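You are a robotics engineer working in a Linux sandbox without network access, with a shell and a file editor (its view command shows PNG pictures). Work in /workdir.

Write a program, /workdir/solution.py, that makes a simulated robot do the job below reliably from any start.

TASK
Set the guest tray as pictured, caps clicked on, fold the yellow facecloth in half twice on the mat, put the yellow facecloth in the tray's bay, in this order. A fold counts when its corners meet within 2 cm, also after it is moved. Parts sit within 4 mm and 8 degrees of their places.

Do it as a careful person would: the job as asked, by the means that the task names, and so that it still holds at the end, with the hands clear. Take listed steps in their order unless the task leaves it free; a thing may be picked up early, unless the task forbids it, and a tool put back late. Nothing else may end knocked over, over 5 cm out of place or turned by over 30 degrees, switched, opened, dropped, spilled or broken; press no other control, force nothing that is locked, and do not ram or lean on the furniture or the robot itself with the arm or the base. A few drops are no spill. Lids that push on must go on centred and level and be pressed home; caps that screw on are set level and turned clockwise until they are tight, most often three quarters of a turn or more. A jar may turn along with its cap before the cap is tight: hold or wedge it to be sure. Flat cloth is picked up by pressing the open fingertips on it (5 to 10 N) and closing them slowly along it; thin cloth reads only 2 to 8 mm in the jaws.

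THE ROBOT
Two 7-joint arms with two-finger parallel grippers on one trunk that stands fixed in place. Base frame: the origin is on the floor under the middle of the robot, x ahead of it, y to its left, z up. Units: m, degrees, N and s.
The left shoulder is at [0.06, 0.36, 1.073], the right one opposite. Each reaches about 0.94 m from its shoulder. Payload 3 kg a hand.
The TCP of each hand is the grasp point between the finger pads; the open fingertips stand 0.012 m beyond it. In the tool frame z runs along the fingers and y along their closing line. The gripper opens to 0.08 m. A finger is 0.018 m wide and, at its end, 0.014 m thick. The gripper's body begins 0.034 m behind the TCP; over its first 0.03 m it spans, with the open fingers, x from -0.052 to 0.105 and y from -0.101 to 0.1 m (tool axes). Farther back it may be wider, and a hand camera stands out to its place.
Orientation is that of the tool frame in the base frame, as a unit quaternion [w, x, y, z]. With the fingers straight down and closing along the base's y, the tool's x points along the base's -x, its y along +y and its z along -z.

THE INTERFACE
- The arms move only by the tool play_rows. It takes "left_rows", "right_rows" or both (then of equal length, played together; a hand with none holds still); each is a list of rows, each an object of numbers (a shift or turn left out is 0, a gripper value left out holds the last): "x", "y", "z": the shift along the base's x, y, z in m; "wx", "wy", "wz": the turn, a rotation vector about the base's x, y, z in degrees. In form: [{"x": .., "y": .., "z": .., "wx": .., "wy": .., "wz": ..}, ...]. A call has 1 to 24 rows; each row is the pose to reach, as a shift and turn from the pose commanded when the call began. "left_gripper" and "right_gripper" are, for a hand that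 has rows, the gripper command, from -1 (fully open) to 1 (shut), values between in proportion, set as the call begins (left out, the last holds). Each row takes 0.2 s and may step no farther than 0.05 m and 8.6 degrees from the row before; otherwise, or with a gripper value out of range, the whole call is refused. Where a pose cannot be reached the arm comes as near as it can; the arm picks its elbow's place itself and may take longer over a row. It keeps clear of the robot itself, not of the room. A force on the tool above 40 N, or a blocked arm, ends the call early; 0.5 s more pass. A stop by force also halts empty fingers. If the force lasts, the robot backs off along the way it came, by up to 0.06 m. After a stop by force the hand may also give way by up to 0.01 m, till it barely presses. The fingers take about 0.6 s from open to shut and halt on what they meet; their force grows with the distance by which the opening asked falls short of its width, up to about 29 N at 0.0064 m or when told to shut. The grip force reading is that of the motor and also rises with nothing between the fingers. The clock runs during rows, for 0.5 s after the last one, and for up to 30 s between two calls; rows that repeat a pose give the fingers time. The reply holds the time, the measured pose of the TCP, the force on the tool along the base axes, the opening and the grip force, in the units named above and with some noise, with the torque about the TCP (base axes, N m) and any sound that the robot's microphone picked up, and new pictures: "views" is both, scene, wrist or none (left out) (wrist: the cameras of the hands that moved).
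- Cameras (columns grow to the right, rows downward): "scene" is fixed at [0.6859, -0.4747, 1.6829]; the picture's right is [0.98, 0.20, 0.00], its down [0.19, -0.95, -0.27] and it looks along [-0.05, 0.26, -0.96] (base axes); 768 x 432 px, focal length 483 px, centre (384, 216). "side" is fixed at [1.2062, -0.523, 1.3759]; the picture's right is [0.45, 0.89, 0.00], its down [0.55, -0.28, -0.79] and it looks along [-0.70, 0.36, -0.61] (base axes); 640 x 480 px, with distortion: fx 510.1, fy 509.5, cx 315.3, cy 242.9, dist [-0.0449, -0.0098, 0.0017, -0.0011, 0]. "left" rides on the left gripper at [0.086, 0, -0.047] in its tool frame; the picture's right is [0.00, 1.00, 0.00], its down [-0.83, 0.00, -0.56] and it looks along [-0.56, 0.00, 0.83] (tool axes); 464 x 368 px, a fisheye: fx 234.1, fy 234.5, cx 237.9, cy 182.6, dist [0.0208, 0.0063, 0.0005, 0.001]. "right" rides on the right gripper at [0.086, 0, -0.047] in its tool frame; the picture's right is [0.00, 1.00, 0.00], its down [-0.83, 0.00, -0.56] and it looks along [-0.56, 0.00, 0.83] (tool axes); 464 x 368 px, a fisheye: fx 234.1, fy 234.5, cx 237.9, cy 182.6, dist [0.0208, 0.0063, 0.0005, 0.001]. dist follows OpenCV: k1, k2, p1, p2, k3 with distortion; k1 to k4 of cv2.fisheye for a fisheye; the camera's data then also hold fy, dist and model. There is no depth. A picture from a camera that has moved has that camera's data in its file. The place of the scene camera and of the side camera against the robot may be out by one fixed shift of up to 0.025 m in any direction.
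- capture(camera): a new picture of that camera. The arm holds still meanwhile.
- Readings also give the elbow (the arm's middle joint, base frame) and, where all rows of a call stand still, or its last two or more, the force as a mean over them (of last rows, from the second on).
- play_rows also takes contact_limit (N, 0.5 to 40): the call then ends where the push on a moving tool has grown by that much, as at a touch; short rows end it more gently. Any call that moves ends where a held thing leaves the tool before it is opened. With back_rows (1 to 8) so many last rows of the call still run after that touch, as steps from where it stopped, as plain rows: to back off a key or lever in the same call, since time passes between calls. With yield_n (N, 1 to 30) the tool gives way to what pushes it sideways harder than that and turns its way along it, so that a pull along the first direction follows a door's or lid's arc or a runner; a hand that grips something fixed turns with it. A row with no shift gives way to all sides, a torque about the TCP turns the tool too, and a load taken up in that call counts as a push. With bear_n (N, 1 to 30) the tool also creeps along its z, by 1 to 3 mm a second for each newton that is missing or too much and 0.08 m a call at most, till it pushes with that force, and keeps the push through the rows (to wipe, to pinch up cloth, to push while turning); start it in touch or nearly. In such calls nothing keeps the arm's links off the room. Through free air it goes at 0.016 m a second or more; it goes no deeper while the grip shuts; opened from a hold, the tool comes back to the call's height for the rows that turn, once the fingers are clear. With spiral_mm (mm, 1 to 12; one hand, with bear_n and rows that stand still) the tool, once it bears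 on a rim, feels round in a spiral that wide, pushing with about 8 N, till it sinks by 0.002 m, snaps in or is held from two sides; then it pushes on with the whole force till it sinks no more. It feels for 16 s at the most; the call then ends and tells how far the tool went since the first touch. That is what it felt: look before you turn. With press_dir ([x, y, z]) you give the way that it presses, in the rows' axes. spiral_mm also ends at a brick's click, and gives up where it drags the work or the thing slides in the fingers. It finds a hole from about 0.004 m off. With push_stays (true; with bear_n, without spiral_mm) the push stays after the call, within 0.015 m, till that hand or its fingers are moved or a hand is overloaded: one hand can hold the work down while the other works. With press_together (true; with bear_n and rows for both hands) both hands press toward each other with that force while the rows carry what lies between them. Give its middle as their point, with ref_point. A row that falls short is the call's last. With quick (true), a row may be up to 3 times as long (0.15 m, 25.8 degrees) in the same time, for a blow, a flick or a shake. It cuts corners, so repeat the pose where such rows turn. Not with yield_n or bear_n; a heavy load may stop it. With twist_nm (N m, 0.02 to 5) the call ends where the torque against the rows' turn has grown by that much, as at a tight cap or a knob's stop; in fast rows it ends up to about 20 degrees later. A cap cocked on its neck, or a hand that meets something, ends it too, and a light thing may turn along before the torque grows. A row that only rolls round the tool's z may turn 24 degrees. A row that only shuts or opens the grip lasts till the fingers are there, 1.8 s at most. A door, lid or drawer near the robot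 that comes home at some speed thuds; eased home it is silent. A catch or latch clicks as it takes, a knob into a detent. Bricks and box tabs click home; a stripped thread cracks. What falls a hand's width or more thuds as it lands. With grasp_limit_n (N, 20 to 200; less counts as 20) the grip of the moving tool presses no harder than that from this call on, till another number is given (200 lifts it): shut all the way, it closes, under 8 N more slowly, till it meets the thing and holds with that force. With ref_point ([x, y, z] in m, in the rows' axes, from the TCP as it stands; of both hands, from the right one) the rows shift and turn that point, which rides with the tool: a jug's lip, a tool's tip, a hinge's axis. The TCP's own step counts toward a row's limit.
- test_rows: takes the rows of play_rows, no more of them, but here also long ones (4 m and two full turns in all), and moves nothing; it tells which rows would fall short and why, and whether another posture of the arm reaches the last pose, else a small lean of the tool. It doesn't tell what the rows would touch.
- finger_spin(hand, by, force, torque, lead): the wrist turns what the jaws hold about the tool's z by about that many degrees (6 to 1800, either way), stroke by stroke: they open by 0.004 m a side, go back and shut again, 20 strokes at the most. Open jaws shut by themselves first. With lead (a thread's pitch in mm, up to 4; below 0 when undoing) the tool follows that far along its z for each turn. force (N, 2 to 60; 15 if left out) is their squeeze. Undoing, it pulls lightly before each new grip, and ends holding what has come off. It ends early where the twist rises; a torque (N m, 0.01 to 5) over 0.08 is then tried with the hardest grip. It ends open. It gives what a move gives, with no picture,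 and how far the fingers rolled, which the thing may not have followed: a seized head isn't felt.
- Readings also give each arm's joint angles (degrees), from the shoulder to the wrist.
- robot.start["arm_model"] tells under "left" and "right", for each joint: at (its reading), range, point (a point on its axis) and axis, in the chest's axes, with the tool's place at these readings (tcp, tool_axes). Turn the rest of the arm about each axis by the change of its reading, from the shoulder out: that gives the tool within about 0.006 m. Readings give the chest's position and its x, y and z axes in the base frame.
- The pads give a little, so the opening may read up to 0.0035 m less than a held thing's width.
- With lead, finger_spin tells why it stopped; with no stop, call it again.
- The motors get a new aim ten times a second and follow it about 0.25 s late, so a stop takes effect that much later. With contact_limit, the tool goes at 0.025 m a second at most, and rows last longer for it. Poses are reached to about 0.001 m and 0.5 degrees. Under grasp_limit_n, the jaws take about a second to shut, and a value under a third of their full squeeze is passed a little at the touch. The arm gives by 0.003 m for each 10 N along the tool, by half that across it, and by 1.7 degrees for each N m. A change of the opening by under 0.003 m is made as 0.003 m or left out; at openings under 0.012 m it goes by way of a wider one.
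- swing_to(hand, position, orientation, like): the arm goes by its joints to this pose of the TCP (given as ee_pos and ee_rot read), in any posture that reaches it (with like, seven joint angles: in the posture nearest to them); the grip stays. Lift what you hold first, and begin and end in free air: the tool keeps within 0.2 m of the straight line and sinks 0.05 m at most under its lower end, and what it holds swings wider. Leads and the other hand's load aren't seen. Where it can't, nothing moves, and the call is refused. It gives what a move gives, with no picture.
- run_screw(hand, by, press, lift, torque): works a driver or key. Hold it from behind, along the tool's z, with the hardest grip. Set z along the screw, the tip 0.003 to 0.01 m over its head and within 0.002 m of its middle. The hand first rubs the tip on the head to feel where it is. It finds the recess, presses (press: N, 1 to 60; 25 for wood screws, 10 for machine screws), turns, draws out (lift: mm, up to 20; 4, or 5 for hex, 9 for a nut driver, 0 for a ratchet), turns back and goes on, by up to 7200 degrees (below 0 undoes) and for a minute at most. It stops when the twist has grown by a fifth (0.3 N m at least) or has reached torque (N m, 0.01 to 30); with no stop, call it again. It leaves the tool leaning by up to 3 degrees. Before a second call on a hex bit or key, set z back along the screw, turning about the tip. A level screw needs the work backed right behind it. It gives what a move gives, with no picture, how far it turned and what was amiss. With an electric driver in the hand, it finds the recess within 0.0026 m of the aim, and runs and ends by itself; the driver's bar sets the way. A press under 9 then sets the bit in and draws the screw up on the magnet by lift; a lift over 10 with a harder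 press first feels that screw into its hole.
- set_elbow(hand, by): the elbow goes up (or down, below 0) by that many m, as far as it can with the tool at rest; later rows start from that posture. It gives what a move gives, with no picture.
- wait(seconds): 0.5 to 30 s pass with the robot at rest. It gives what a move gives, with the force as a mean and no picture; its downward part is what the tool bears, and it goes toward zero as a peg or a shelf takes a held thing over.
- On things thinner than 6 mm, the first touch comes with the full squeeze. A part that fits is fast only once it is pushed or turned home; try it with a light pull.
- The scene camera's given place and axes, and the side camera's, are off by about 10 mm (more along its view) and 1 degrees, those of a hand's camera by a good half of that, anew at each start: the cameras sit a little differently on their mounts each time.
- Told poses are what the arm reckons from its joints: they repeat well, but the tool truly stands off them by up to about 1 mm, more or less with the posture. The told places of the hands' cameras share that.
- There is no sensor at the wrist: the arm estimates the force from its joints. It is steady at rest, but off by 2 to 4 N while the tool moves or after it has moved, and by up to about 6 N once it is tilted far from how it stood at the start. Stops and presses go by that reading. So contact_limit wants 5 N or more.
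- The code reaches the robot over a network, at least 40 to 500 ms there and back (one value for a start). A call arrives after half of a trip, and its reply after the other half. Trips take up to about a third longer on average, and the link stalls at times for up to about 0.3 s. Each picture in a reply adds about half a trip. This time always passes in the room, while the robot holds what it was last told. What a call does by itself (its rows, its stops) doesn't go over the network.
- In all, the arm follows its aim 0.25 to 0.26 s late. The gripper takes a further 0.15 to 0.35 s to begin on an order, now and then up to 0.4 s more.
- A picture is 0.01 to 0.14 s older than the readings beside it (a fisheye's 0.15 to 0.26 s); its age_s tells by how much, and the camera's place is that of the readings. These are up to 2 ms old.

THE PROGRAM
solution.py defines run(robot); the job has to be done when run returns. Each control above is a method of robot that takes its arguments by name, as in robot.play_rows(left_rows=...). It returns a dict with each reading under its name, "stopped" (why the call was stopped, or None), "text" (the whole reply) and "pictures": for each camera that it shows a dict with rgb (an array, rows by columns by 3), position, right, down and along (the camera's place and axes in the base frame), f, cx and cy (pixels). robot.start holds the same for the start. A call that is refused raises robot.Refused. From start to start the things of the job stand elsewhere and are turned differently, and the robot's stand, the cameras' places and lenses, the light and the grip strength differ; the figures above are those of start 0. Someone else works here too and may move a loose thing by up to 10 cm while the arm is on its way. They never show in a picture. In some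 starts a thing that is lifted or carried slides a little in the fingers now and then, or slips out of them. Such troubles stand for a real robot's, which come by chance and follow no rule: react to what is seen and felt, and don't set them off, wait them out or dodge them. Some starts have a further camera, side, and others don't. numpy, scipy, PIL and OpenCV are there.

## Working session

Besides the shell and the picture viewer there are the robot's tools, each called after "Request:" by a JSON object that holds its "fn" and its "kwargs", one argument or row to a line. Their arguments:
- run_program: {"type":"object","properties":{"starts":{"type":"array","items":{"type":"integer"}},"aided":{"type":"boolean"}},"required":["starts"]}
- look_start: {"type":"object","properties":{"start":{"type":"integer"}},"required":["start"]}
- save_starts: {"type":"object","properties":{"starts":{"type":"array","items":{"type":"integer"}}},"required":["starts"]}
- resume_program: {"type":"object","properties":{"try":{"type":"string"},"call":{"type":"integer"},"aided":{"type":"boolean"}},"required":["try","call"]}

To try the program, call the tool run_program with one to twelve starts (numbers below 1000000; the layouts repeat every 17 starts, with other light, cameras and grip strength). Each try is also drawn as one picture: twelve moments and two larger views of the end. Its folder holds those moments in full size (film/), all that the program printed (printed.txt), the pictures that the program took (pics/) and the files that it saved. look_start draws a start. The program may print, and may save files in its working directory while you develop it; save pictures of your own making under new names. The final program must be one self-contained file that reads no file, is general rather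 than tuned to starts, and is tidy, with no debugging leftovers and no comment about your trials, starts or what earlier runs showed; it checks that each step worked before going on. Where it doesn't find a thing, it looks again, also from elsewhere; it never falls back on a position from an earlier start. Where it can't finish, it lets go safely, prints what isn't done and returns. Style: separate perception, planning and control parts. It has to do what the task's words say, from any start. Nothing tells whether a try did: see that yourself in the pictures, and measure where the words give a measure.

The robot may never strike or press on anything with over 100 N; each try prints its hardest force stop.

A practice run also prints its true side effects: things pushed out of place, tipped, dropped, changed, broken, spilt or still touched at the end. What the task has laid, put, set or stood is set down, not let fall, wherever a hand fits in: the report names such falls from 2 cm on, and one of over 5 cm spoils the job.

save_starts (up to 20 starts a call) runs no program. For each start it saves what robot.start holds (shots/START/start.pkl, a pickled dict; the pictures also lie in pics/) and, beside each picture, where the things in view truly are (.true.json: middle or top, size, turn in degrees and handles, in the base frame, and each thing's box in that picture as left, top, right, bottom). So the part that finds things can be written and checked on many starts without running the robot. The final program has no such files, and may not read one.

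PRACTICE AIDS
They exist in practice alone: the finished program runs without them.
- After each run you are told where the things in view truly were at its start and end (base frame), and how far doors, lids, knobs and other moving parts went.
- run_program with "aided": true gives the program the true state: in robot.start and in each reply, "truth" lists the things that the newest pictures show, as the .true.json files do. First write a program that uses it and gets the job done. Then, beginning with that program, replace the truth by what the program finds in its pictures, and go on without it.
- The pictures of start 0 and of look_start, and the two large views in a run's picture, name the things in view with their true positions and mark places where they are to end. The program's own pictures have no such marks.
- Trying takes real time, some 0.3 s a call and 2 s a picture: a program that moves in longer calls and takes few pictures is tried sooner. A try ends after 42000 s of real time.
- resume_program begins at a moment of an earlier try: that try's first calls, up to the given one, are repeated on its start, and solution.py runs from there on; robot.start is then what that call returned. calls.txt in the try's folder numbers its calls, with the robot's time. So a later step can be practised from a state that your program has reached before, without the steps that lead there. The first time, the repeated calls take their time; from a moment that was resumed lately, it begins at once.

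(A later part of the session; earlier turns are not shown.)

```bash
cd /workdir && cat src/d_cloth.py
```

```text
# ======================================================================================
# Perception: the cloth
# ======================================================================================

CLOTH_SIDE, CLOTH_THICKNESS = 0.25, 0.006
LAYER_STEP, STRIPE_TINT, CORNER_WEAR = 0.006, 0.7, 0.001
FOLDED_GIRTH = 0.248
CLOTH_CHART = Chart((-0.3, -0.3), (0.42, 0.26), 0.001)


@dataclass
class Tip:
    """A point that stands out of the cloth's outline; its merit tells how like a true corner it is."""
    xy: np.ndarray
    inward: float
    merit: float
    index: int


@dataclass
class Corner:
    """Where the layers of a fold end, on one side of its open edge.

    The axes point out of that edge and out of that side. The top layer has its corner at top and is
    so long from the fold's back; the ends are the corners that show in the outline.
    """
    axes: np.ndarray
    top: np.ndarray
    ends: np.ndarray
    length: float

    @property
    def ledge(self):
        """How far lower layers stand out from under the top one, along each axis."""
        return ((self.ends - self.top) @ self.axes.T).max(0).clip(0)

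    @property
    def gap(self):
        """How far the corners that show lie apart."""
        points = np.vstack([self.top, self.ends])
        return np.linalg.norm(points[:, None] - points, axis=2).max()


class ClothSight:
    """The cloth as seen from straight above."""

    def __init__(self, view, z=0.009):
        self.view, self.z = view, z
        yellow = cv2.dilate(cloth_mask(view).astype(np.uint8), disc(2))
        near = cv2.dilate(yellow, disc(8))
        on_mat = silhouette(view, resample(rectangle(*MAT_HALF - 0.006, MAT_TOP), 0.02))
        not_green = ((view.chroma[..., 0] - view.grey[0] > -0.05) & (view.light > 3.3)) | (view.light > 5.4)
        body = cv2.morphologyEx(np.where(on_mat, near * not_green, yellow), cv2.MORPH_OPEN, disc(1)) > 0
        self.mask = cv2.erode((CLOTH_CHART.of(view, body, z) > 0.5).astype(np.uint8), disc(3)) > 0
        pale = cv2.morphologyEx((body & (view.likeness("yellow") < 0.45)).astype(np.uint8), cv2.MORPH_OPEN, disc(2))
        self.stripes = CLOTH_CHART.of(view, pale, z) > 0.5
        self.area = self.mask.sum() * CLOTH_CHART.cell ** 2
        contours = cv2.findContours(self.mask.astype(np.uint8), cv2.RETR_EXTERNAL, cv2.CHAIN_APPROX_NONE)[0]
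        self.outline = np.zeros((0, 2))
        if contours:
            cells = ndimage.gaussian_filter1d(max(contours, key=len)[::-1, 0].astype(float), 1.5, axis=0, mode="wrap")
            self.outline = resample(CLOTH_CHART.low + cells * CLOTH_CHART.cell, 0.003)

    def covers(self, xy):
        cells = np.moveaxis((np.asarray(xy) - CLOTH_CHART.low)[..., ::-1] / CLOTH_CHART.cell, -1, 0)
        return ndimage.map_coordinates(self.mask, cells, order=0)

    def _bend(self, span):
        """How sharply the outline turns at each point, taken over that span to either side."""
        step = round(span / length(self.outline[1] - self.outline[0]))
        before, after = self.outline - np.roll(self.outline, step, 0), np.roll(self.outline, -step, 0) - self.outline
        turn = np.arctan2(after[:, 1], after[:, 0]) - np.arctan2(before[:, 1], before[:, 0])
        return wrap(np.degrees(turn)), after - before

    @cached_property
    def tips(self):
        (sharp, _), (broad, inward) = self._bend(0.009), self._bend(0.03)
        strength = sharp + broad
        stripes = CLOTH_CHART.xy[self.stripes]
        tips = []
        for k in np.flatnonzero((strength == ndimage.maximum_filter1d(strength, 15, mode="wrap")) & (broad > 25)):
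            reach = np.linalg.norm(stripes - self.outline[k], axis=1)
            striped = min(np.sum((reach > 0.02) & (reach < 0.055)) / 400, 1) - min(np.sum(reach < 0.015) / 60, 1)
            merit = min(sharp[k], 85) / 85 + min(broad[k], 90) / 90 + 0.6 * striped - 1.5
            tips.append(Tip(self.outline[k], heading(inward[k]), merit, k))
        return tips

    def promise(self, tip, other):
        """How likely two tips are the ends of one edge of the cloth."""
        steps = abs(wrap(tip.index - other.index, 0, len(self.outline)))
        run = steps * np.linalg.norm(np.diff(self.outline, axis=0), axis=1).mean()
        too_far = np.clip((length(tip.xy - other.xy) - CLOTH_SIDE - 0.01) / 0.03, 0, 1)
        return tip.merit + other.merit - 1.3 * min(abs(run - CLOTH_SIDE) / 0.04, 1) - 3 * too_far

    def edges(self, way):
        """The corners of the edge that faces away from that heading and of the one that faces it, each left to right."""
        back_to_front = self.corners[np.argsort(self.corners @ direction(way))].reshape(2, 2, 2)
        return np.array([edge[np.argsort(edge @ direction(way - 90))] for edge in back_to_front])

    def is_whole(self):
        """Whether all of the outline lies within the picture."""
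        return len(self.outline) and self.view.shows(np.column_stack([self.outline, np.full(len(self.outline), self.z)]), 8).all()

    def is_folded(self, fold, way):
        """Whether the outline is a rectangle as wide as that fold toward a heading leaves it."""
        box = np.prod(cv2.minAreaRect(self.outline.astype(np.float32))[1])
        width = np.ptp(self.outline @ direction(heading(np.diff(self.edges(way), axis=0).sum((0, 1))) + 90))
        return (0.93 < fold.layers * self.area / CLOTH_SIDE ** 2 < 1.3 and self.area > 0.83 * box
                and fold.widths[0] < width < fold.widths[1])

    def is_flat(self):
        corners = self.corners
        sides, diagonals = (np.linalg.norm(corners - np.roll(corners, k, 0), axis=1) for k in (1, 2))
        return (self.area > 0.93 * CLOTH_SIDE ** 2 and np.abs(sides - CLOTH_SIDE).max() < 0.013
                and diagonals.min() > np.sqrt(2) * CLOTH_SIDE - 0.02)

    @cached_property
    def middle(self):
        """The spot that lies deepest within the outline."""
        depth = cv2.distanceTransform(self.mask.astype(np.uint8), cv2.DIST_L2, 3)
        return CLOTH_CHART.xy[np.unravel_index(np.argmax(depth), depth.shape)]

    @cached_property
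    def corners(self):
        """The corners of the largest quadrilateral in the outline, anticlockwise."""
        hull = cv2.convexHull(self.outline.astype(np.float32))[:, 0]
        box = cv2.boxPoints(cv2.minAreaRect(hull))
        middle = box.mean(0)
        return np.array([hull[np.argmax((hull - middle) @ (corner - middle))] for corner in box], float)

    def corner(self, way, side, behind, close):
        """The corner between the open edge, which faces toward a heading, and the edge that faces toward the heading side.

        This sight is from over the open edge; the other, behind, is from over the fold's back.
        """
        hand = np.sign(wrap(side - way))
        back, front = self.edges(side)[1][::int(hand)]
        axes = direction(heading(front - back) + np.array([0, 90 * hand]))
        rim = self.outline[np.linalg.norm(self.outline - front, axis=1) < 0.05]
        ends = rim[np.argmax(rim @ (direction(np.arange(25, 66, 10)) @ axes).T, axis=0)] + CORNER_WEAR * axes.sum(0)
        top = (ends @ axes.T).max(0) @ axes
        for inset in (0.014, 0.003):
            for along, across in (axes, axes[::-1]):
                top = top + self._top_edge(close, top - inset * across, along, -across) * along
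        reach = np.arange(0.06, 0.2, 0.001)
        covered = np.mean(behind.covers(top - reach[:, None, None] * axes[0] - np.arange(0.01, 0.036, 0.001)[:, None] * axes[1]), axis=1)
        return Corner(axes, top, ends, reach[covered > 0.3].max(initial=0.0))

    def _top_edge(self, view, spot, outward, inward):
        """How far outward from a spot the top layer ends: at the first step down in brightness, in a band that lies inward of it."""
        along, across = np.arange(-0.05, 0.05, 0.0005), np.arange(0.0, 0.03, 0.0005)
        band = spot + along[:, None, None] * outward + across[:, None] * inward
        last = along[self.covers(band[:, :30]).any(axis=1)].max(initial=along[0])
        pixels = view.project(with_height(band, self.z + CLOTH_THICKNESS))
        red, blue = (view.sample(np.log(view.rgb[..., channel] + 4.0), pixels, 0) for channel in (0, 2))
        pale = ndimage.gaussian_filter(red - blue, 2) - view.grey.sum() < STRIPE_TINT
        plain = ~ndimage.binary_dilation(pale & (along < last - 0.003)[:, None], iterations=4)
        fall = -ndimage.gaussian_filter1d(red, 1.5, axis=0, order=1)
        slants = np.linspace(-0.45, 0.45, 19)
        by_slant = np.array([self._steps(fall, plain, slant) for slant in slants])
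        steps = by_slant.max(0) * (along < last + 0.002)
        self.debug = along, steps
        peaks = np.flatnonzero((steps > LAYER_STEP) & (steps == ndimage.maximum_filter1d(steps, 11)))
        return min([last, *(along[k] - slants[np.argmax(by_slant[:, k])] * across.mean() for k in peaks[:1])])

    @staticmethod
    def _steps(fall, plain, slant):
        """How sharply the plain cloth in a band darkens at each point of its length, across lines with that slant."""
        rows, columns = np.indices(fall.shape)
        total, share = (ndimage.map_coordinates(1.0 * image, [rows + slant * (columns - columns.mean()), columns], order=1).mean(1)
                        for image in (fall.clip(-0.025, 0.025) * plain, plain))
        profile = total / np.sqrt(share + 0.05)
        return profile - ndimage.median_filter(profile, 21).clip(0)
```

```bash
cd /workdir && cat src/e_plan2.py
```

```text
# ======================================================================================
# Planning: the cloth
# ======================================================================================

PINCH_OPENING, PINCH_HEIGHT = 0.044, 0.018
OVER_BOARD, TOW_LAG = 0.28, 0.06
TOW_LANE = np.array([[-0.17, 0.02, 0.06], [-0.12, 0.017, 0.085], [-0.06, 0.01, 0.085], [-0.003, 0.003, 0.05]])
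LEAST_SPAN, EDGE_SPAN = 0.15, 0.24
LAY_FROM, LAY_TO = np.array([0.22, -0.025, 0.31]), np.array([-0.085, -0.025, 0.032])
LAY_FROM_ONE, LAY_TO_ONE = (0.24, -0.15), (-0.11, 0.08)


@dataclass(frozen=True)
class Nip:
    """A pinch at the edge of so many layers, so far in.

    The hand tilts for its outer finger to reach under them all, and sweeps inward as it shuts
    so that its inner finger does not draw the top layer out of line.
    """
    layers: int
    opening: float
    inset: float
    press: float
    tilt: float = 0.0
    sweep: float = 0.0

    @property
    def surface(self):
        return MAT_TOP + self.layers * CLOTH_THICKNESS


@dataclass(frozen=True)
class Fold:
    """A fold in half: the flap travels toward a heading, in hands that pinch it at these shares of its edge.

    They stop short of the other edge by the lead, since the pinched hem unrolls when it is let go.
    The skew lays the flap to the left: the next fold pushes its inner layer out the other way.
    Corners meet on the sides at these turns from the heading, and the folded cloth is between so wide and so wide.
    """
    way: float
    hands: tuple
    nip: Nip
    lead: float
    skew: float
    sides: tuple
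    widths: tuple

    @property
    def layers(self):
        return 2 * self.nip.layers


ONE_LAYER = Nip(1, 0.044, 0.016, 8)
BUNCH = Nip(2, 0.06, 0.0, 10)
TWO_LAYERS = Nip(2, 0.044, 0.012, 12, 9, 0.022)
FOUR_LAYERS = Nip(4, 0.076, 0.027, 12, 10, 0.016)
FIRST_FOLD = Fold(180, (("right", 0.085), ("left", 0.915)), ONE_LAYER, 0.059, 0.007, (90, -90), (0.245, 0.285))
SECOND_FOLD = Fold(-90, (("right", 0.55),), TWO_LAYERS, 0.046, 0.0, (-90,), (0.118, 0.148))


def tilted(hand_pose, way, tilt):
    """The pose, rolled so that the fingers point toward a heading along which the jaws close."""
    return np.array([*hand_pose[:5], tilt * np.sign(wrap(way - hand_pose[3]))])


def side_by_side(middle, z, course, span):
    """Both hands with their cameras outward; course is the heading from the right to the left one."""
    half = span / 2 * direction(course)
    return {"left": pose(middle + half, z, course - 180), "right": pose(middle - half, z, course)}


class ClothPlanner:
    """Chooses where the hands pinch the cloth, and the ways they carry it. A station is a pose for each hand."""

    def __init__(self, scene, arms, left_rest):
        self.scene, self.arms, self.left_rest = scene, arms, left_rest
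        self.chance = np.random.default_rng(0)

    def routes(self, stations):
        """The stations as a route for each hand."""
        return {side: [self.arms[side].eased(station[side]) for station in stations] for side in stations[0]}

    def approach(self, poses):
        """The stations that lead to a pinch: first the right hand stands over its spot, then the left one."""
        over = {side: at_height(hand_pose, OVER_BOARD if len(poses) == 2 else 0.1) for side, hand_pose in poses.items()}
        return [{**over, "left": self.left_rest}] * (len(poses) == 2) + [over, poses]

    def is_clear(self, stations):
        """Whether the hands keep off each other, and off all that stands on the bench, along these stations."""
        points = obstacles(self.scene)
        paths = {side: [step for start, end in zip(route, route[1:]) for step in line(start, end, 4)]
                 for side, route in self.routes(stations).items()}
        for station in (dict(zip(paths, steps)) for steps in zip(*paths.values())):
            for side, hand_pose in station.items():
                others = [self.arms[other].bulk(station[other]) for other in station if other != side]
                if (clearance(self.arms[side], hand_pose, PINCH_OPENING, points) < 0.002
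                        or any(clearance(self.arms[side], hand_pose, PINCH_OPENING, bulk) < 0.012 for bulk in others)):
                    return False
        return True

    def pinch(self, side, choices):
        """The cost and the pose of the easiest of these pinches, leaning if the room or the reach asks for it."""
        planner, points = Planner(self.scene, self.arms[side]), obstacles(self.scene)
        for pitch in (0, -10, 10, -20, 20):
            poses = [hand_pose + [0, 0, 0, 0, pitch, 0] for hand_pose in choices]
            costs = [planner.strain(hand_pose, PINCH_OPENING, points, 0.003) for hand_pose in poses]
            if np.isfinite(min(costs)):
                return (min(costs) + abs(pitch) / 8) / 10, self.arms[side].wound(poses[np.argmin(costs)])
        return np.inf, None

    @staticmethod
    def spot(sight, tip, yaw):
        """The spot nearest to a tip with cloth between the fingers and table under them, and how far off it is."""
        cells = Chart(tip.xy - 0.08, tip.xy + 0.08, 0.002).xy.reshape(-1, 2)
        cells = cells[np.all(cells > np.array([TABLE_END, TABLE_FRONT]) + 0.025, axis=1) & (cells[:, 0] < MAT_HALF[0] + 0.005)]
        cells = cells[sight.covers(cells)]
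        jaws = Frame.level(0, 0, 0, yaw)(rectangle(0.006, 0.015, 0))[:, :2]
        costs = (np.linalg.norm(cells - tip.xy - 0.021 * direction(tip.inward), axis=1)
                 + 0.004 * np.sum(~sight.covers(cells[:, None] + jaws), axis=1))
        return (cells[np.argmin(costs)], costs.min()) if len(cells) else (tip.xy, np.inf)

    def _pair(self, sight, left, right, released):
        """The cost and the poses of pinching these tips with the left and the right hand."""
        course = wrap(heading(left.xy - right.xy), 100)
        (left, left_off), (right, right_off) = (self.spot(sight, tip, course) for tip in (left, right))
        room = min(distance_to_segment(left, self.arms["right"].shoulder[:2], right),
                   distance_to_segment(right, self.arms["left"].shoulder[:2], left))
        if room < 0.13 or length(left - right) < LEAST_SPAN:
            return np.inf, None
        left_cost, left_pose = self.pinch("left", [pose(left, PINCH_HEIGHT, course - 180)])
        right_cost, right_pose = self.pinch("right", [pose(right, PINCH_HEIGHT, course)])
        cost = left_cost + right_cost + 12 * (left_off + right_off) + 5 * max(0.17 - room, 0)
        if not np.isfinite(cost) or abs(right_pose[3] - course) + abs(left_pose[3] - course + 180) > 1:
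            return np.inf, None
        if released and max(length(left - released["left"]), length(right - released["right"])) < 0.07:
            cost += 1.0
        return cost, {"left": left_pose, "right": right_pose}

    def opening_grips(self, sight, doubt, released):
        """Pinches that may open the cloth up, the likeliest first: two corners of one edge if such show.

        The two spots that the hands have just released would only give the same heap again.
        """
        tips = sorted(sight.tips, key=lambda tip: -tip.merit)[:7]
        choices = []
        for tip in tips:
            for other in tips:
                if length(tip.xy - other.xy) > LEAST_SPAN:
                    cost, poses = self._pair(sight, tip, other, released)
                    choices.append((cost - sight.promise(tip, other), poses))
            for yaw in (tip.inward - 90, tip.inward):
                xy, off = self.spot(sight, tip, yaw)
                cost, hand_pose = self.pinch("right", [pose(xy, PINCH_HEIGHT, yaw + turn) for turn in (0, 180)])
                choices.append((cost + 12 * off - tip.merit + 2.2, {"right": hand_pose}))
        choices = [(cost + doubt * self.chance.normal(), poses) for cost, poses in choices if np.isfinite(cost)]
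        return [poses for _, poses in sorted(choices, key=lambda choice: choice[0])]

    @staticmethod
    def hanging(poses):
        """The stations that lift the pinched cloth clear and bring it to where it is laid down from."""
        if len(poses) == 1:
            return [{"right": at_height(poses["right"], 0.2)}, {"right": pose(LAY_FROM_ONE, 0.37, 135)}]
        left, right = poses["left"][:2], poses["right"][:2]
        middle, course = (left + right) / 2, wrap(heading(left - right), 100)
        span = np.clip(0.9 * length(left - right), LEAST_SPAN, EDGE_SPAN - 0.035)
        return [side_by_side(middle + (LAY_FROM[:2] - middle) * k ** 2, LAY_FROM[2] * k ** 0.6, course + (90 - course) * k, span)
                for k in (0.2, 0.4, 0.6, 0.8, 1)]

    @staticmethod
    def stretching(span):
        return [side_by_side(LAY_FROM[:2], LAY_FROM[2], 90, span)]

    @staticmethod
    def laying(span=None):
        """The stations that lay the hanging cloth down, drawing it along a little; from one hand if there is no span."""
        if span is None:
            return [{"right": step} for step in line(pose(LAY_FROM_ONE, 0.37, 135), pose(LAY_TO_ONE, 0.032, 135), 4)]
        return [side_by_side(step[:2], step[2], 90, span) for step in line(LAY_FROM, LAY_TO, 4)]

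    def nipping(self, side, edge, share, nip, turns):
        """The pose for a pinch at that share of an edge, with the hand at one of these turns from the way in, or None."""
        way = heading(edge[1] - edge[0]) + 90
        xy = edge[0] + share * (edge[1] - edge[0]) + nip.inset * direction(way)
        return self.pinch(side, [tilted(pose(xy, nip.surface + FINGERTIP, way + turn), way, nip.tilt) for turn in turns])[1]

    def folding(self, sight, fold):
        """The pinch for a fold and the stations of the arc that carries the flap over, or None if it cannot be made."""
        edge, goal = sight.edges(fold.way)
        way = heading(goal[1] - goal[0]) + 90
        poses, starts, ends = {}, {}, {}
        for side, share in fold.hands:
            poses[side] = self.nipping(side, edge, share, fold.nip, [-90 * HANDED[side]] if len(fold.hands) == 2 else [-90, 90])
            if poses[side] is None:
                return None
            starts[side] = poses[side] + pose((fold.nip.sweep + 0.008) * direction(way), 0, 0)
            xy = goal[0] + share * (goal[1] - goal[0]) - fold.lead * direction(way) + fold.skew * direction(way + 90)
            ends[side] = tilted(pose(xy, 2 * fold.nip.surface + 0.014, poses[side][3]), way, -2 * fold.nip.tilt)
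        arc = [{side: raised(starts[side] + (ends[side] - starts[side]) * (1 - np.cos(angle)) / 2, 0.085 * np.sin(angle)) for side in poses}
               for angle in np.linspace(0, np.pi, 9)[1:]]
        return poses, arc

    def stowing(self, sight):
        """The pinch at the last fold's back and the stations that tow the cloth into the bay, or None.

        Its open edge trails on the ground all the way: if it hung free, its layers would fan out and get tucked under.
        The hand turns no sooner than the cloth swings in behind it.
        """
        back, _ = sight.edges(SECOND_FOLD.way)
        hand_pose = self.nipping("right", back, 0.5, FOUR_LAYERS, [-90])
        if hand_pose is None:
            return None
        lane = self.scene.tray(TOW_LANE)
        start, corner = (np.array([hand_pose[0], y, lane[0, 2]]) for y in (hand_pose[1], lane[0, 1]))
        bend = [(1 - k) ** 2 * start + 2 * k * (1 - k) * corner + k ** 2 * lane[0] for k in np.linspace(0.15, 0.83, 5)]
        stations, course, last = [], hand_pose[3] - 90, start
        for point, tilt in zip([*bend, *lane], [0] * 7 + [5, 12]):
            course, last = wrap(heading((point - last)[:2] + TOW_LAG * direction(course)), course), point
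            stations.append({"right": tilted(pose(point, point[2], course + 90), course, tilt)})
        return {"right": hand_pose}, stations

    def fetching(self, sight):
        """A pinch in the middle of the cloth and the stations that carry it to the middle of the mat, or None."""
        height = PINCH_HEIGHT + self.scene.support(sight.middle) + 2 * CLOTH_THICKNESS
        hand_pose = self.pinch("right", [pose(sight.middle, height, yaw) for yaw in range(0, 360, 30)])[1]
        if hand_pose is None:
            return None
        stations = [at_height(hand_pose, 0.3), pose((0.06, -0.04), 0.3, hand_pose[3]), pose((-0.03, -0.02), 0.05, hand_pose[3])]
        return {"right": hand_pose}, [{"right": step} for step in stations]
```

```bash
cd /workdir && cat src/f_rig.py src/g_worker.py src/j_run.py
```

```text
# ======================================================================================
# Control: the arms
# ======================================================================================

FULL_OPENING = 0.08
ROWS_PER_CALL = 20


class Rig:
    """Both arms and the cameras, addressed in the bench frame."""

    def __init__(self, robot):
        self.robot = robot
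        self.reading = robot.start
        self.bench = Frame.level(0, 0, 0, 0)
        self.mounts, self.greys = {}, {}
        self.snaps = 0
        self._aims = {}

    def shoulder(self, side):
        chest = Frame(np.array(self.reading["chest position"]), np.array(self.reading["chest axes"]).T)
        return self.bench.local(chest(self.robot.start["arm_model"][side]["point"][0]))

    def frame(self, side):
        w, x, y, z = self.reading[side + "_ee_rot"]
        axes = Rotation.from_quat([x, y, z, w]).as_matrix()
        return self.bench.inverse() @ Frame(np.array(self.reading[side + "_ee_pos"]), axes)

    def pose(self, side):
        """The measured pose, its yaw unwound as far as the wrist is."""
        frame = self.frame(side)
        outward = heading(frame.origin - self.shoulder(side))
        return frame.hand_pose(outward - HANDED[side] * self.reading[side + "_joint angles"][6])

    def width(self, side):
        return self.reading[side + "_gripper_width"]

    def holds_something(self, side):
        return self.width(side) > 0.001 and self.reading[side + "_finger_force"] > 10

    def force(self, side):
        return np.array(self.reading[side + "_force"]) @ self.bench.axes

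    def look(self, camera):
        picture = self.robot.capture(camera=camera)["pictures"][camera]
        return View(picture, self.bench, self.mounts.get(camera), self.greys.get(camera))

    def _aim(self, side):
        """The frame that the hand was last told to take, in the bench frame."""
        return self.bench.inverse() @ self._aims[side] if side in self._aims else self.frame(side)

    def _rows(self, side, poses):
        """The poses as shifts and turns from the hand's aim; turns run on beyond half a circle."""
        rows, first, turn = [], self._aim(side), np.zeros(3)
        for goal in map(Frame.of_hand, poses):
            short = Rotation.from_matrix(goal.axes @ first.axes.T).as_rotvec(degrees=True)
            turn = min((short, short * (1 - 360 / max(length(short), 1e-9))), key=lambda way: length(way - turn))
            values = [*self.bench.axes @ (goal.origin - first.origin), *self.bench.axes @ turn]
            rows.append(dict(zip(("x", "y", "z", "wx", "wy", "wz"), map(float, values))))
        return rows

    def _call(self, paths, **arguments):
        """One call of rows; a hand that ends far from its aim is reckoned from where it stands."""
        self.reading = self.robot.play_rows(**{side + "_rows": self._rows(side, path) for side, path in paths.items()}, **arguments)
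        stopped = self.reading["stopped"] or ("out of reach" if "out of reach" in self.reading["text"] else None)
        self.snaps += any(entry.startswith("heard") and ("snap" in entry or "click" in entry)
                          for entry in self.reading["text"].splitlines())
        for side, path in paths.items():
            aim = Frame.of_hand(path[-1])
            miss = aim.inverse() @ self.frame(side)
            MISS(side, self.frame(side).origin - aim.origin, np.degrees(Rotation.from_matrix(miss.axes).as_rotvec()))
            self._aims[side] = self.bench @ aim
            if stopped or length(miss.origin) > 0.0025 or Rotation.from_matrix(miss.axes).magnitude() > 0.025:
                del self._aims[side]
        return stopped

    def can(self, routes):
        """Whether the hands named can go through these poses together."""
        rows = {side + "_rows": self._rows(side, line(self.pose(side), route[0], 4) + route[1:]) for side, route in routes.items()}
        try:
            return "fall short" not in self.robot.test_rows(**rows)["text"]
        except self.robot.Refused:
            return False

    def play(self, paths, openings=None, **options):
        """Run a list of poses for each hand named, one pose a row. Returns why it stopped, or None."""
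        count = len(next(iter(paths.values())))
        size = int(np.ceil(count / np.ceil(count / ROWS_PER_CALL)))
        grips = {side + "_gripper": float(np.clip(1 - 2 * opening / FULL_OPENING, -1, 1)) for side, opening in (openings or {}).items()}
        for first in range(0, count, size):
            if stopped := self._call({side: path[first:first + size] for side, path in paths.items()}, **grips, **options):
                return stopped
        return None

    def move_both(self, routes, openings=None, step=0.04, hold=0, **options):
        """Take each hand named along straight legs through its poses, all in step."""
        now = {side: self.pose(side) for side in routes}
        paths = {side: [] for side in routes}
        for leg in zip(*routes.values()):
            count = max(steps_between(now[side], goal, step) for side, goal in zip(routes, leg))
            for side, goal in zip(routes, leg):
                paths[side] += line(now[side], goal, count)
                now[side] = goal
        return self.play({side: path + [path[-1]] * hold for side, path in paths.items()}, openings, **options)

    def move(self, side, *route, opening=None, **options):
        return self.move_both({side: route}, None if opening is None else {side: opening}, **options)

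    def stay(self, sides, rows, opening=None, **options):
        """Hold the pose for some rows, to work the fingers or to press."""
        openings = None if opening is None else {side: opening for side in sides}
        return self.play({side: [self._aim(side).hand_pose(0)] * rows for side in sides}, openings, **options)

    def grip(self, sides, opening=0.0, **options):
        """Work the fingers and wait until they have come to rest."""
        self.stay(sides, 5, opening, **options)
        for _ in range(3):
            before = [self.width(side) for side in sides]
            if all(abs(width - opening) < 0.002 and opening for width in before):
                break
            self.stay(sides, 1, **options)
            if np.allclose([self.width(side) for side in sides], before, atol=0.0005):
                break

    def is_twisted(self, side):
        """Whether the arm has drifted out of its natural, elbow-up posture."""
        joints = self.reading[side + "_joint angles"]
        return abs(joints[2]) > 55 or abs(joints[4]) > 120

    def untwist(self, side):
        """Rise into free air and swing back to the natural posture."""
        now = self.pose(side)
        self.move(side, Arm(self.shoulder(side), side).within_reach(at_height(now, max(now[2], 0.25))))
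        outward = heading(now[:2] - self.shoulder(side)[:2])
        yaw = wrap(now[3], outward + HANDED[side] * 50)
        goal = self.bench @ Frame.of_hand(pose(self.shoulder(side)[:2] + 0.55 * direction(outward), max(now[2], 0.32), yaw))
        x, y, z, w = Rotation.from_matrix(goal.axes).as_quat()
        like = [HANDED[side] * wrap(outward + self.bench.yaw), 10, 0, 120, 0, 50, HANDED[side] * (outward - yaw)]
        with suppress(self.robot.Refused):
            self.reading = self.robot.swing_to(hand=side, position=goal.origin.tolist(), orientation=[w, x, y, z], like=like)
            self._aims.pop(side, None)


# ======================================================================================
# Control: getting about the bench
# ======================================================================================

HAND = "right"
LEFT_REST = np.array([0.32, 0.4, 1.13])
SURVEYS = ((170, -0.1), (10, -0.06), (110, 0.02))


def find_mat(rig):
    """Set the rig's bench frame roughly, from the cameras that overlook the table."""
    cameras = ["scene"]
    for retreat in (0.0, 0.1, 0.1):
        if retreat:
            rig.move_both({side: [rig.pose(side) + [-retreat / 2, outward * retreat, retreat, 0, 0, 0]]
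                           for side, outward in (("left", 1), ("right", -1))})
            cameras = list(rig.robot.start["pictures"])
        if bench := find_bench([rig.look(camera) for camera in cameras]):
            rig.bench = bench
            return
    raise Trouble("the mat and the tray were not found")


def left_rest(rig):
    rest = rig.bench.local(LEFT_REST)
    return pose(rest, rest[2], heading(rest - rig.shoulder("left")))


def rest_left_arm(rig):
    now = rig.pose("left")
    rig.move("left", at_height(now, max(now[2], OVER_BOARD)), left_rest(rig))
    if rig.is_twisted("left"):
        rig.untwist("left")
        rig.move("left", left_rest(rig))


def calibrate_hand_camera(rig):
    """Look at the mat from all sides, to learn its exact place and how the camera sits on the hand."""
    rig.move(HAND, at_height(rig.pose(HAND), max(rig.pose(HAND)[2], 0.24)))
    views = []
    for _ in range(3):
        arm, corner = Arm(rig.shoulder(HAND)), MAT_HALF * [1, -1]
        for hand_pose in [arm.looking_at((0, 0), 0.27, -60, -30),
                          *(pose(corner, 0.125, arm.outward(corner) + turn) for turn in (-40, 50, 140)),
                          arm.looking_at((0.06, 0), 0.25, 170, -25), arm.looking_at((0, 0), 0.28, 50, -25)]:
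            height = max(hand_pose[2], rig.pose(HAND)[2])
            rig.move(HAND, at_height(rig.pose(HAND), height), at_height(hand_pose, height), hand_pose, opening=FULL_OPENING, hold=1)
            views.append(rig.look(HAND))
        rig.greys[HAND] = np.median([view.grey for view in views], axis=0)
        for view in views:
            view.grey = rig.greys[HAND]
        rig.bench, rig.mounts[HAND], share = calibrate(views, rig.bench, (45, 30, 20, 12, 6, 3, 2, 2), rig.mounts.get(HAND))
        NOTE("calibrated", share)
        if share > 0.45:
            return
    raise Trouble("the mat's edge was not seen clearly enough to measure by")


class Worker:
    """The right arm at the bench: it travels over what stands there, and looks.

    Its load is the part that it holds, with that part's frame in the tool.
    """

    def __init__(self, rig):
        self.rig, self.scene = rig, Scene()
        self.arm = Arm(rig.shoulder(HAND))
        self.planner = Planner(self.scene, self.arm)
        self.load = None

    @property
    def pose(self):
        return self.rig.pose(HAND)

    def go(self, goal, opening=None):
        """Travel to a pose in free air, by way of a higher one if the way is blocked. Returns why it stopped, or None."""
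        wound = self.arm.wound(goal)
        goal = goal if wound is None else wound
        stopped = None
        for _ in range(2):
            if self.load is None and (stopped or self.rig.is_twisted(HAND)):
                self.rig.untwist(HAND)
            elif stopped:
                self.rise(0.05)
            route = self.planner.route(self.pose, goal, max(opening or 0, self.rig.width(HAND)), self.load)
            stopped = self.rig.move(HAND, *route, opening=None if self.load else opening, step=0.028 if self.load else 0.04, hold=1)
            if not stopped or "left the tool" in stopped:
                break
        return stopped

    def rise(self, by):
        return self.rig.move(HAND, self.arm.within_reach(raised(self.pose, by)), step=0.025, hold=1)

    def lower(self, target, limit=8):
        """Go straight down to a pose, or until something is touched. Returns the height left."""
        target = np.array([*target[:3], wrap(target[3], self.pose[3]), *target[4:]])
        if length((target - self.pose)[:2]) > 0.002 or np.abs(target - self.pose)[3:].max() > 1.5:
            self.rig.move(HAND, at_height(target, self.pose[2]), step=0.02)
        self.rig.move(HAND, target, step=0.02, contact_limit=limit)
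        return self.pose[2] - target[2]

    def look(self):
        return self.rig.look(HAND)

    def look_down(self, xy, height, turn=170, pitch=-34):
        """A picture of a spot, with the hand turned by that much from the way the arm reaches."""
        hand_pose = self.arm.looking_at(xy, height, turn, pitch)
        if self.scene.tray is None:
            self.rig.move(HAND, hand_pose, hold=1)
        else:
            self.go(hand_pose, FULL_OPENING)
        return self.look()

    def look_overhead(self, xy, height, yaw):
        self.go(self.arm.within_reach(overhead(xy, height, yaw)), FULL_OPENING)
        return self.look()

    def survey(self, turn, y):
        """Look over the whole bench for the tray and the upright parts. Returns the pictures."""
        views = [self.look_down((x, y), 0.27, turn, -34 if turn > 90 else -15) for x in (0.08, 0.2, 0.33, 0.46)]
        expected = self.scene.tray.xy if self.scene.tray else TRAY_BESIDE_MAT
        if any(self.scene.see_tray(view) for view in sorted(views, key=lambda view: abs(view.frame.xy[0] - expected[0] - 0.085))):
            self.scene.survey(views)
            views.append(self.find_tray())
        return views

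    def find_all(self):
        """Survey the bench until the tray and all the parts are seen, from other sides if need be."""
        for turn, y in SURVEYS:
            self.survey(turn, y)
            if len(self.scene.loose) == len(KIT):
                break
        if self.scene.tray is None:
            raise Trouble("the tray was not found")

    def find(self, part, near=None):
        """Look for a part that may lie anyhow: first round a spot, then all over the bench. Tells whether it was found."""
        self.scene.forget(part)
        if near is not None:
            self.scene.see_changes(view := self.look_down(near, 0.3))
            if self.pick_out(part, [view]):
                return True
        return any(self.pick_out(part, self.survey(turn, y)) for turn, y in SURVEYS)

    def pick_out(self, part, views):
        """Look from three sides at the spots where these pictures hint at a part. Tells whether it was found."""
        NOTE("seek", part.name)
        for xy in self.scene.suspects(views, part)[:2]:
            close = [self.look_down(xy, 0.2, turn, pitch) for turn, pitch in ((175, -8), (55, -4), (-65, -4))]
            if self.scene.see_tumbled(close, part, xy):
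                CHECK("tumbled", part, self.scene.loose[part])
                return True
        return False

    def look_at_tray(self, turn, height=0.24):
        """A picture from straight above the tray's holders if the tray is found in it, else None."""
        spot = self.scene.tray(TRAY_HOLDERS)[:2]
        view = self.look_overhead(spot, height, self.arm.outward(spot) + turn)
        return view if self.scene.see_tray(view) else None

    def find_tray(self):
        """Locate the tray from straight above, following it if it has been moved. Returns the picture."""
        for height in (0.24, 0.24, 0.36, 0.24):
            spot = self.scene.tray(TRAY_HOLDERS)[:2]
            is_far = self.arm.stretch(overhead(spot, height, self.arm.outward(spot) + WORKING_TURN)) > FULL_STRETCH
            view = self.look_at_tray(170 if is_far else WORKING_TURN, height)
            CHECK("tray", None, self.scene.tray)
            if view and length(self.scene.tray(TRAY_HOLDERS)[:2] - spot) < 0.03:
                return view
        raise Trouble("the tray was not found")

    def true_up_camera(self):
        """Look at a cap and at the tray from three sides each, to take the last error out of the camera's mount."""
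        caps = [part for part in self.scene.loose if part.shape is CAP]
        on_cap, on_tray = [], []
        for cap in sorted(caps, key=lambda part: (part.colour == "cream", self.scene.loose[part].xy[0]))[:1]:
            for turn in (WORKING_TURN - 110, WORKING_TURN, WORKING_TURN + 110):
                xy = self.scene.loose[cap].xy
                self.go(pose(xy, HOVER + 0.025, self.arm.outward(xy) + turn), FULL_OPENING)
                if self.scene.see_part(view := self.look(), cap):
                    on_cap.append((view.frame, self.scene.loose[cap]([0, 0, CAP.height / 2])))
        for turn in (WORKING_TURN + 110, WORKING_TURN - 90, WORKING_TURN):
            if view := self.look_at_tray(turn):
                on_tray.append((view.frame, self.scene.tray(TRAY_HOLDERS)))
        NOTE("sightings", *[1000 * (np.array([p for _, p in s]) - s[0][1])[1:, :2].ravel().round(4) for s in (on_cap, on_tray) if s])
        self.rig.mounts[HAND] = true_up(self.rig.mounts[HAND], [on_cap, on_tray])
        self.find_tray()

    def find_cloth(self):
        for xy, height, turn in (((0, -0.03), 0.34, 60), ((0.08, -0.03), 0.4, 0), ((0.25, -0.05), 0.36, 150)):
            if self.scene.see_cloth(self.look_down(xy, height, turn, -28)):
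                return
        raise Trouble("the cloth was not found")


# ======================================================================================
# The whole job
# ======================================================================================

def withdraw(rig):
    """Lower whatever a hand still holds until it touches, let go and take both hands clear."""
    for side in HANDED:
        if rig.holds_something(side):
            rig.move(side, at_height(rig.pose(side), 0.03), step=0.02, contact_limit=7)
            rig.grip([side], min(rig.width(side) + 0.02, FULL_OPENING))
        rig.move(side, Arm(rig.shoulder(side), side).within_reach(at_height(rig.pose(side), max(rig.pose(side)[2], 0.22))))


def run(robot):
    rig = Rig(robot)
    HOOK(rig)
    to_do = ["set the tray", "fold the facecloth and put it in the bay"]
    try:
        find_mat(rig)
        rest_left_arm(rig)
        calibrate_hand_camera(rig)
        worker = Worker(rig)
        to_do[:1] = [f"put the {part.name} in its place" for part in TraySetter(worker).set_tray()]
        STAGE("tray")
        Folder(worker).fold_and_stow()
        to_do.pop()
    except (Trouble, robot.Refused) as trouble:
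        print(f"Stopped: {trouble}.")
    withdraw(rig)
    print(f"Not done: {'; '.join(to_do)}." if to_do else "The tray is set and the folded facecloth lies in its bay.")
```

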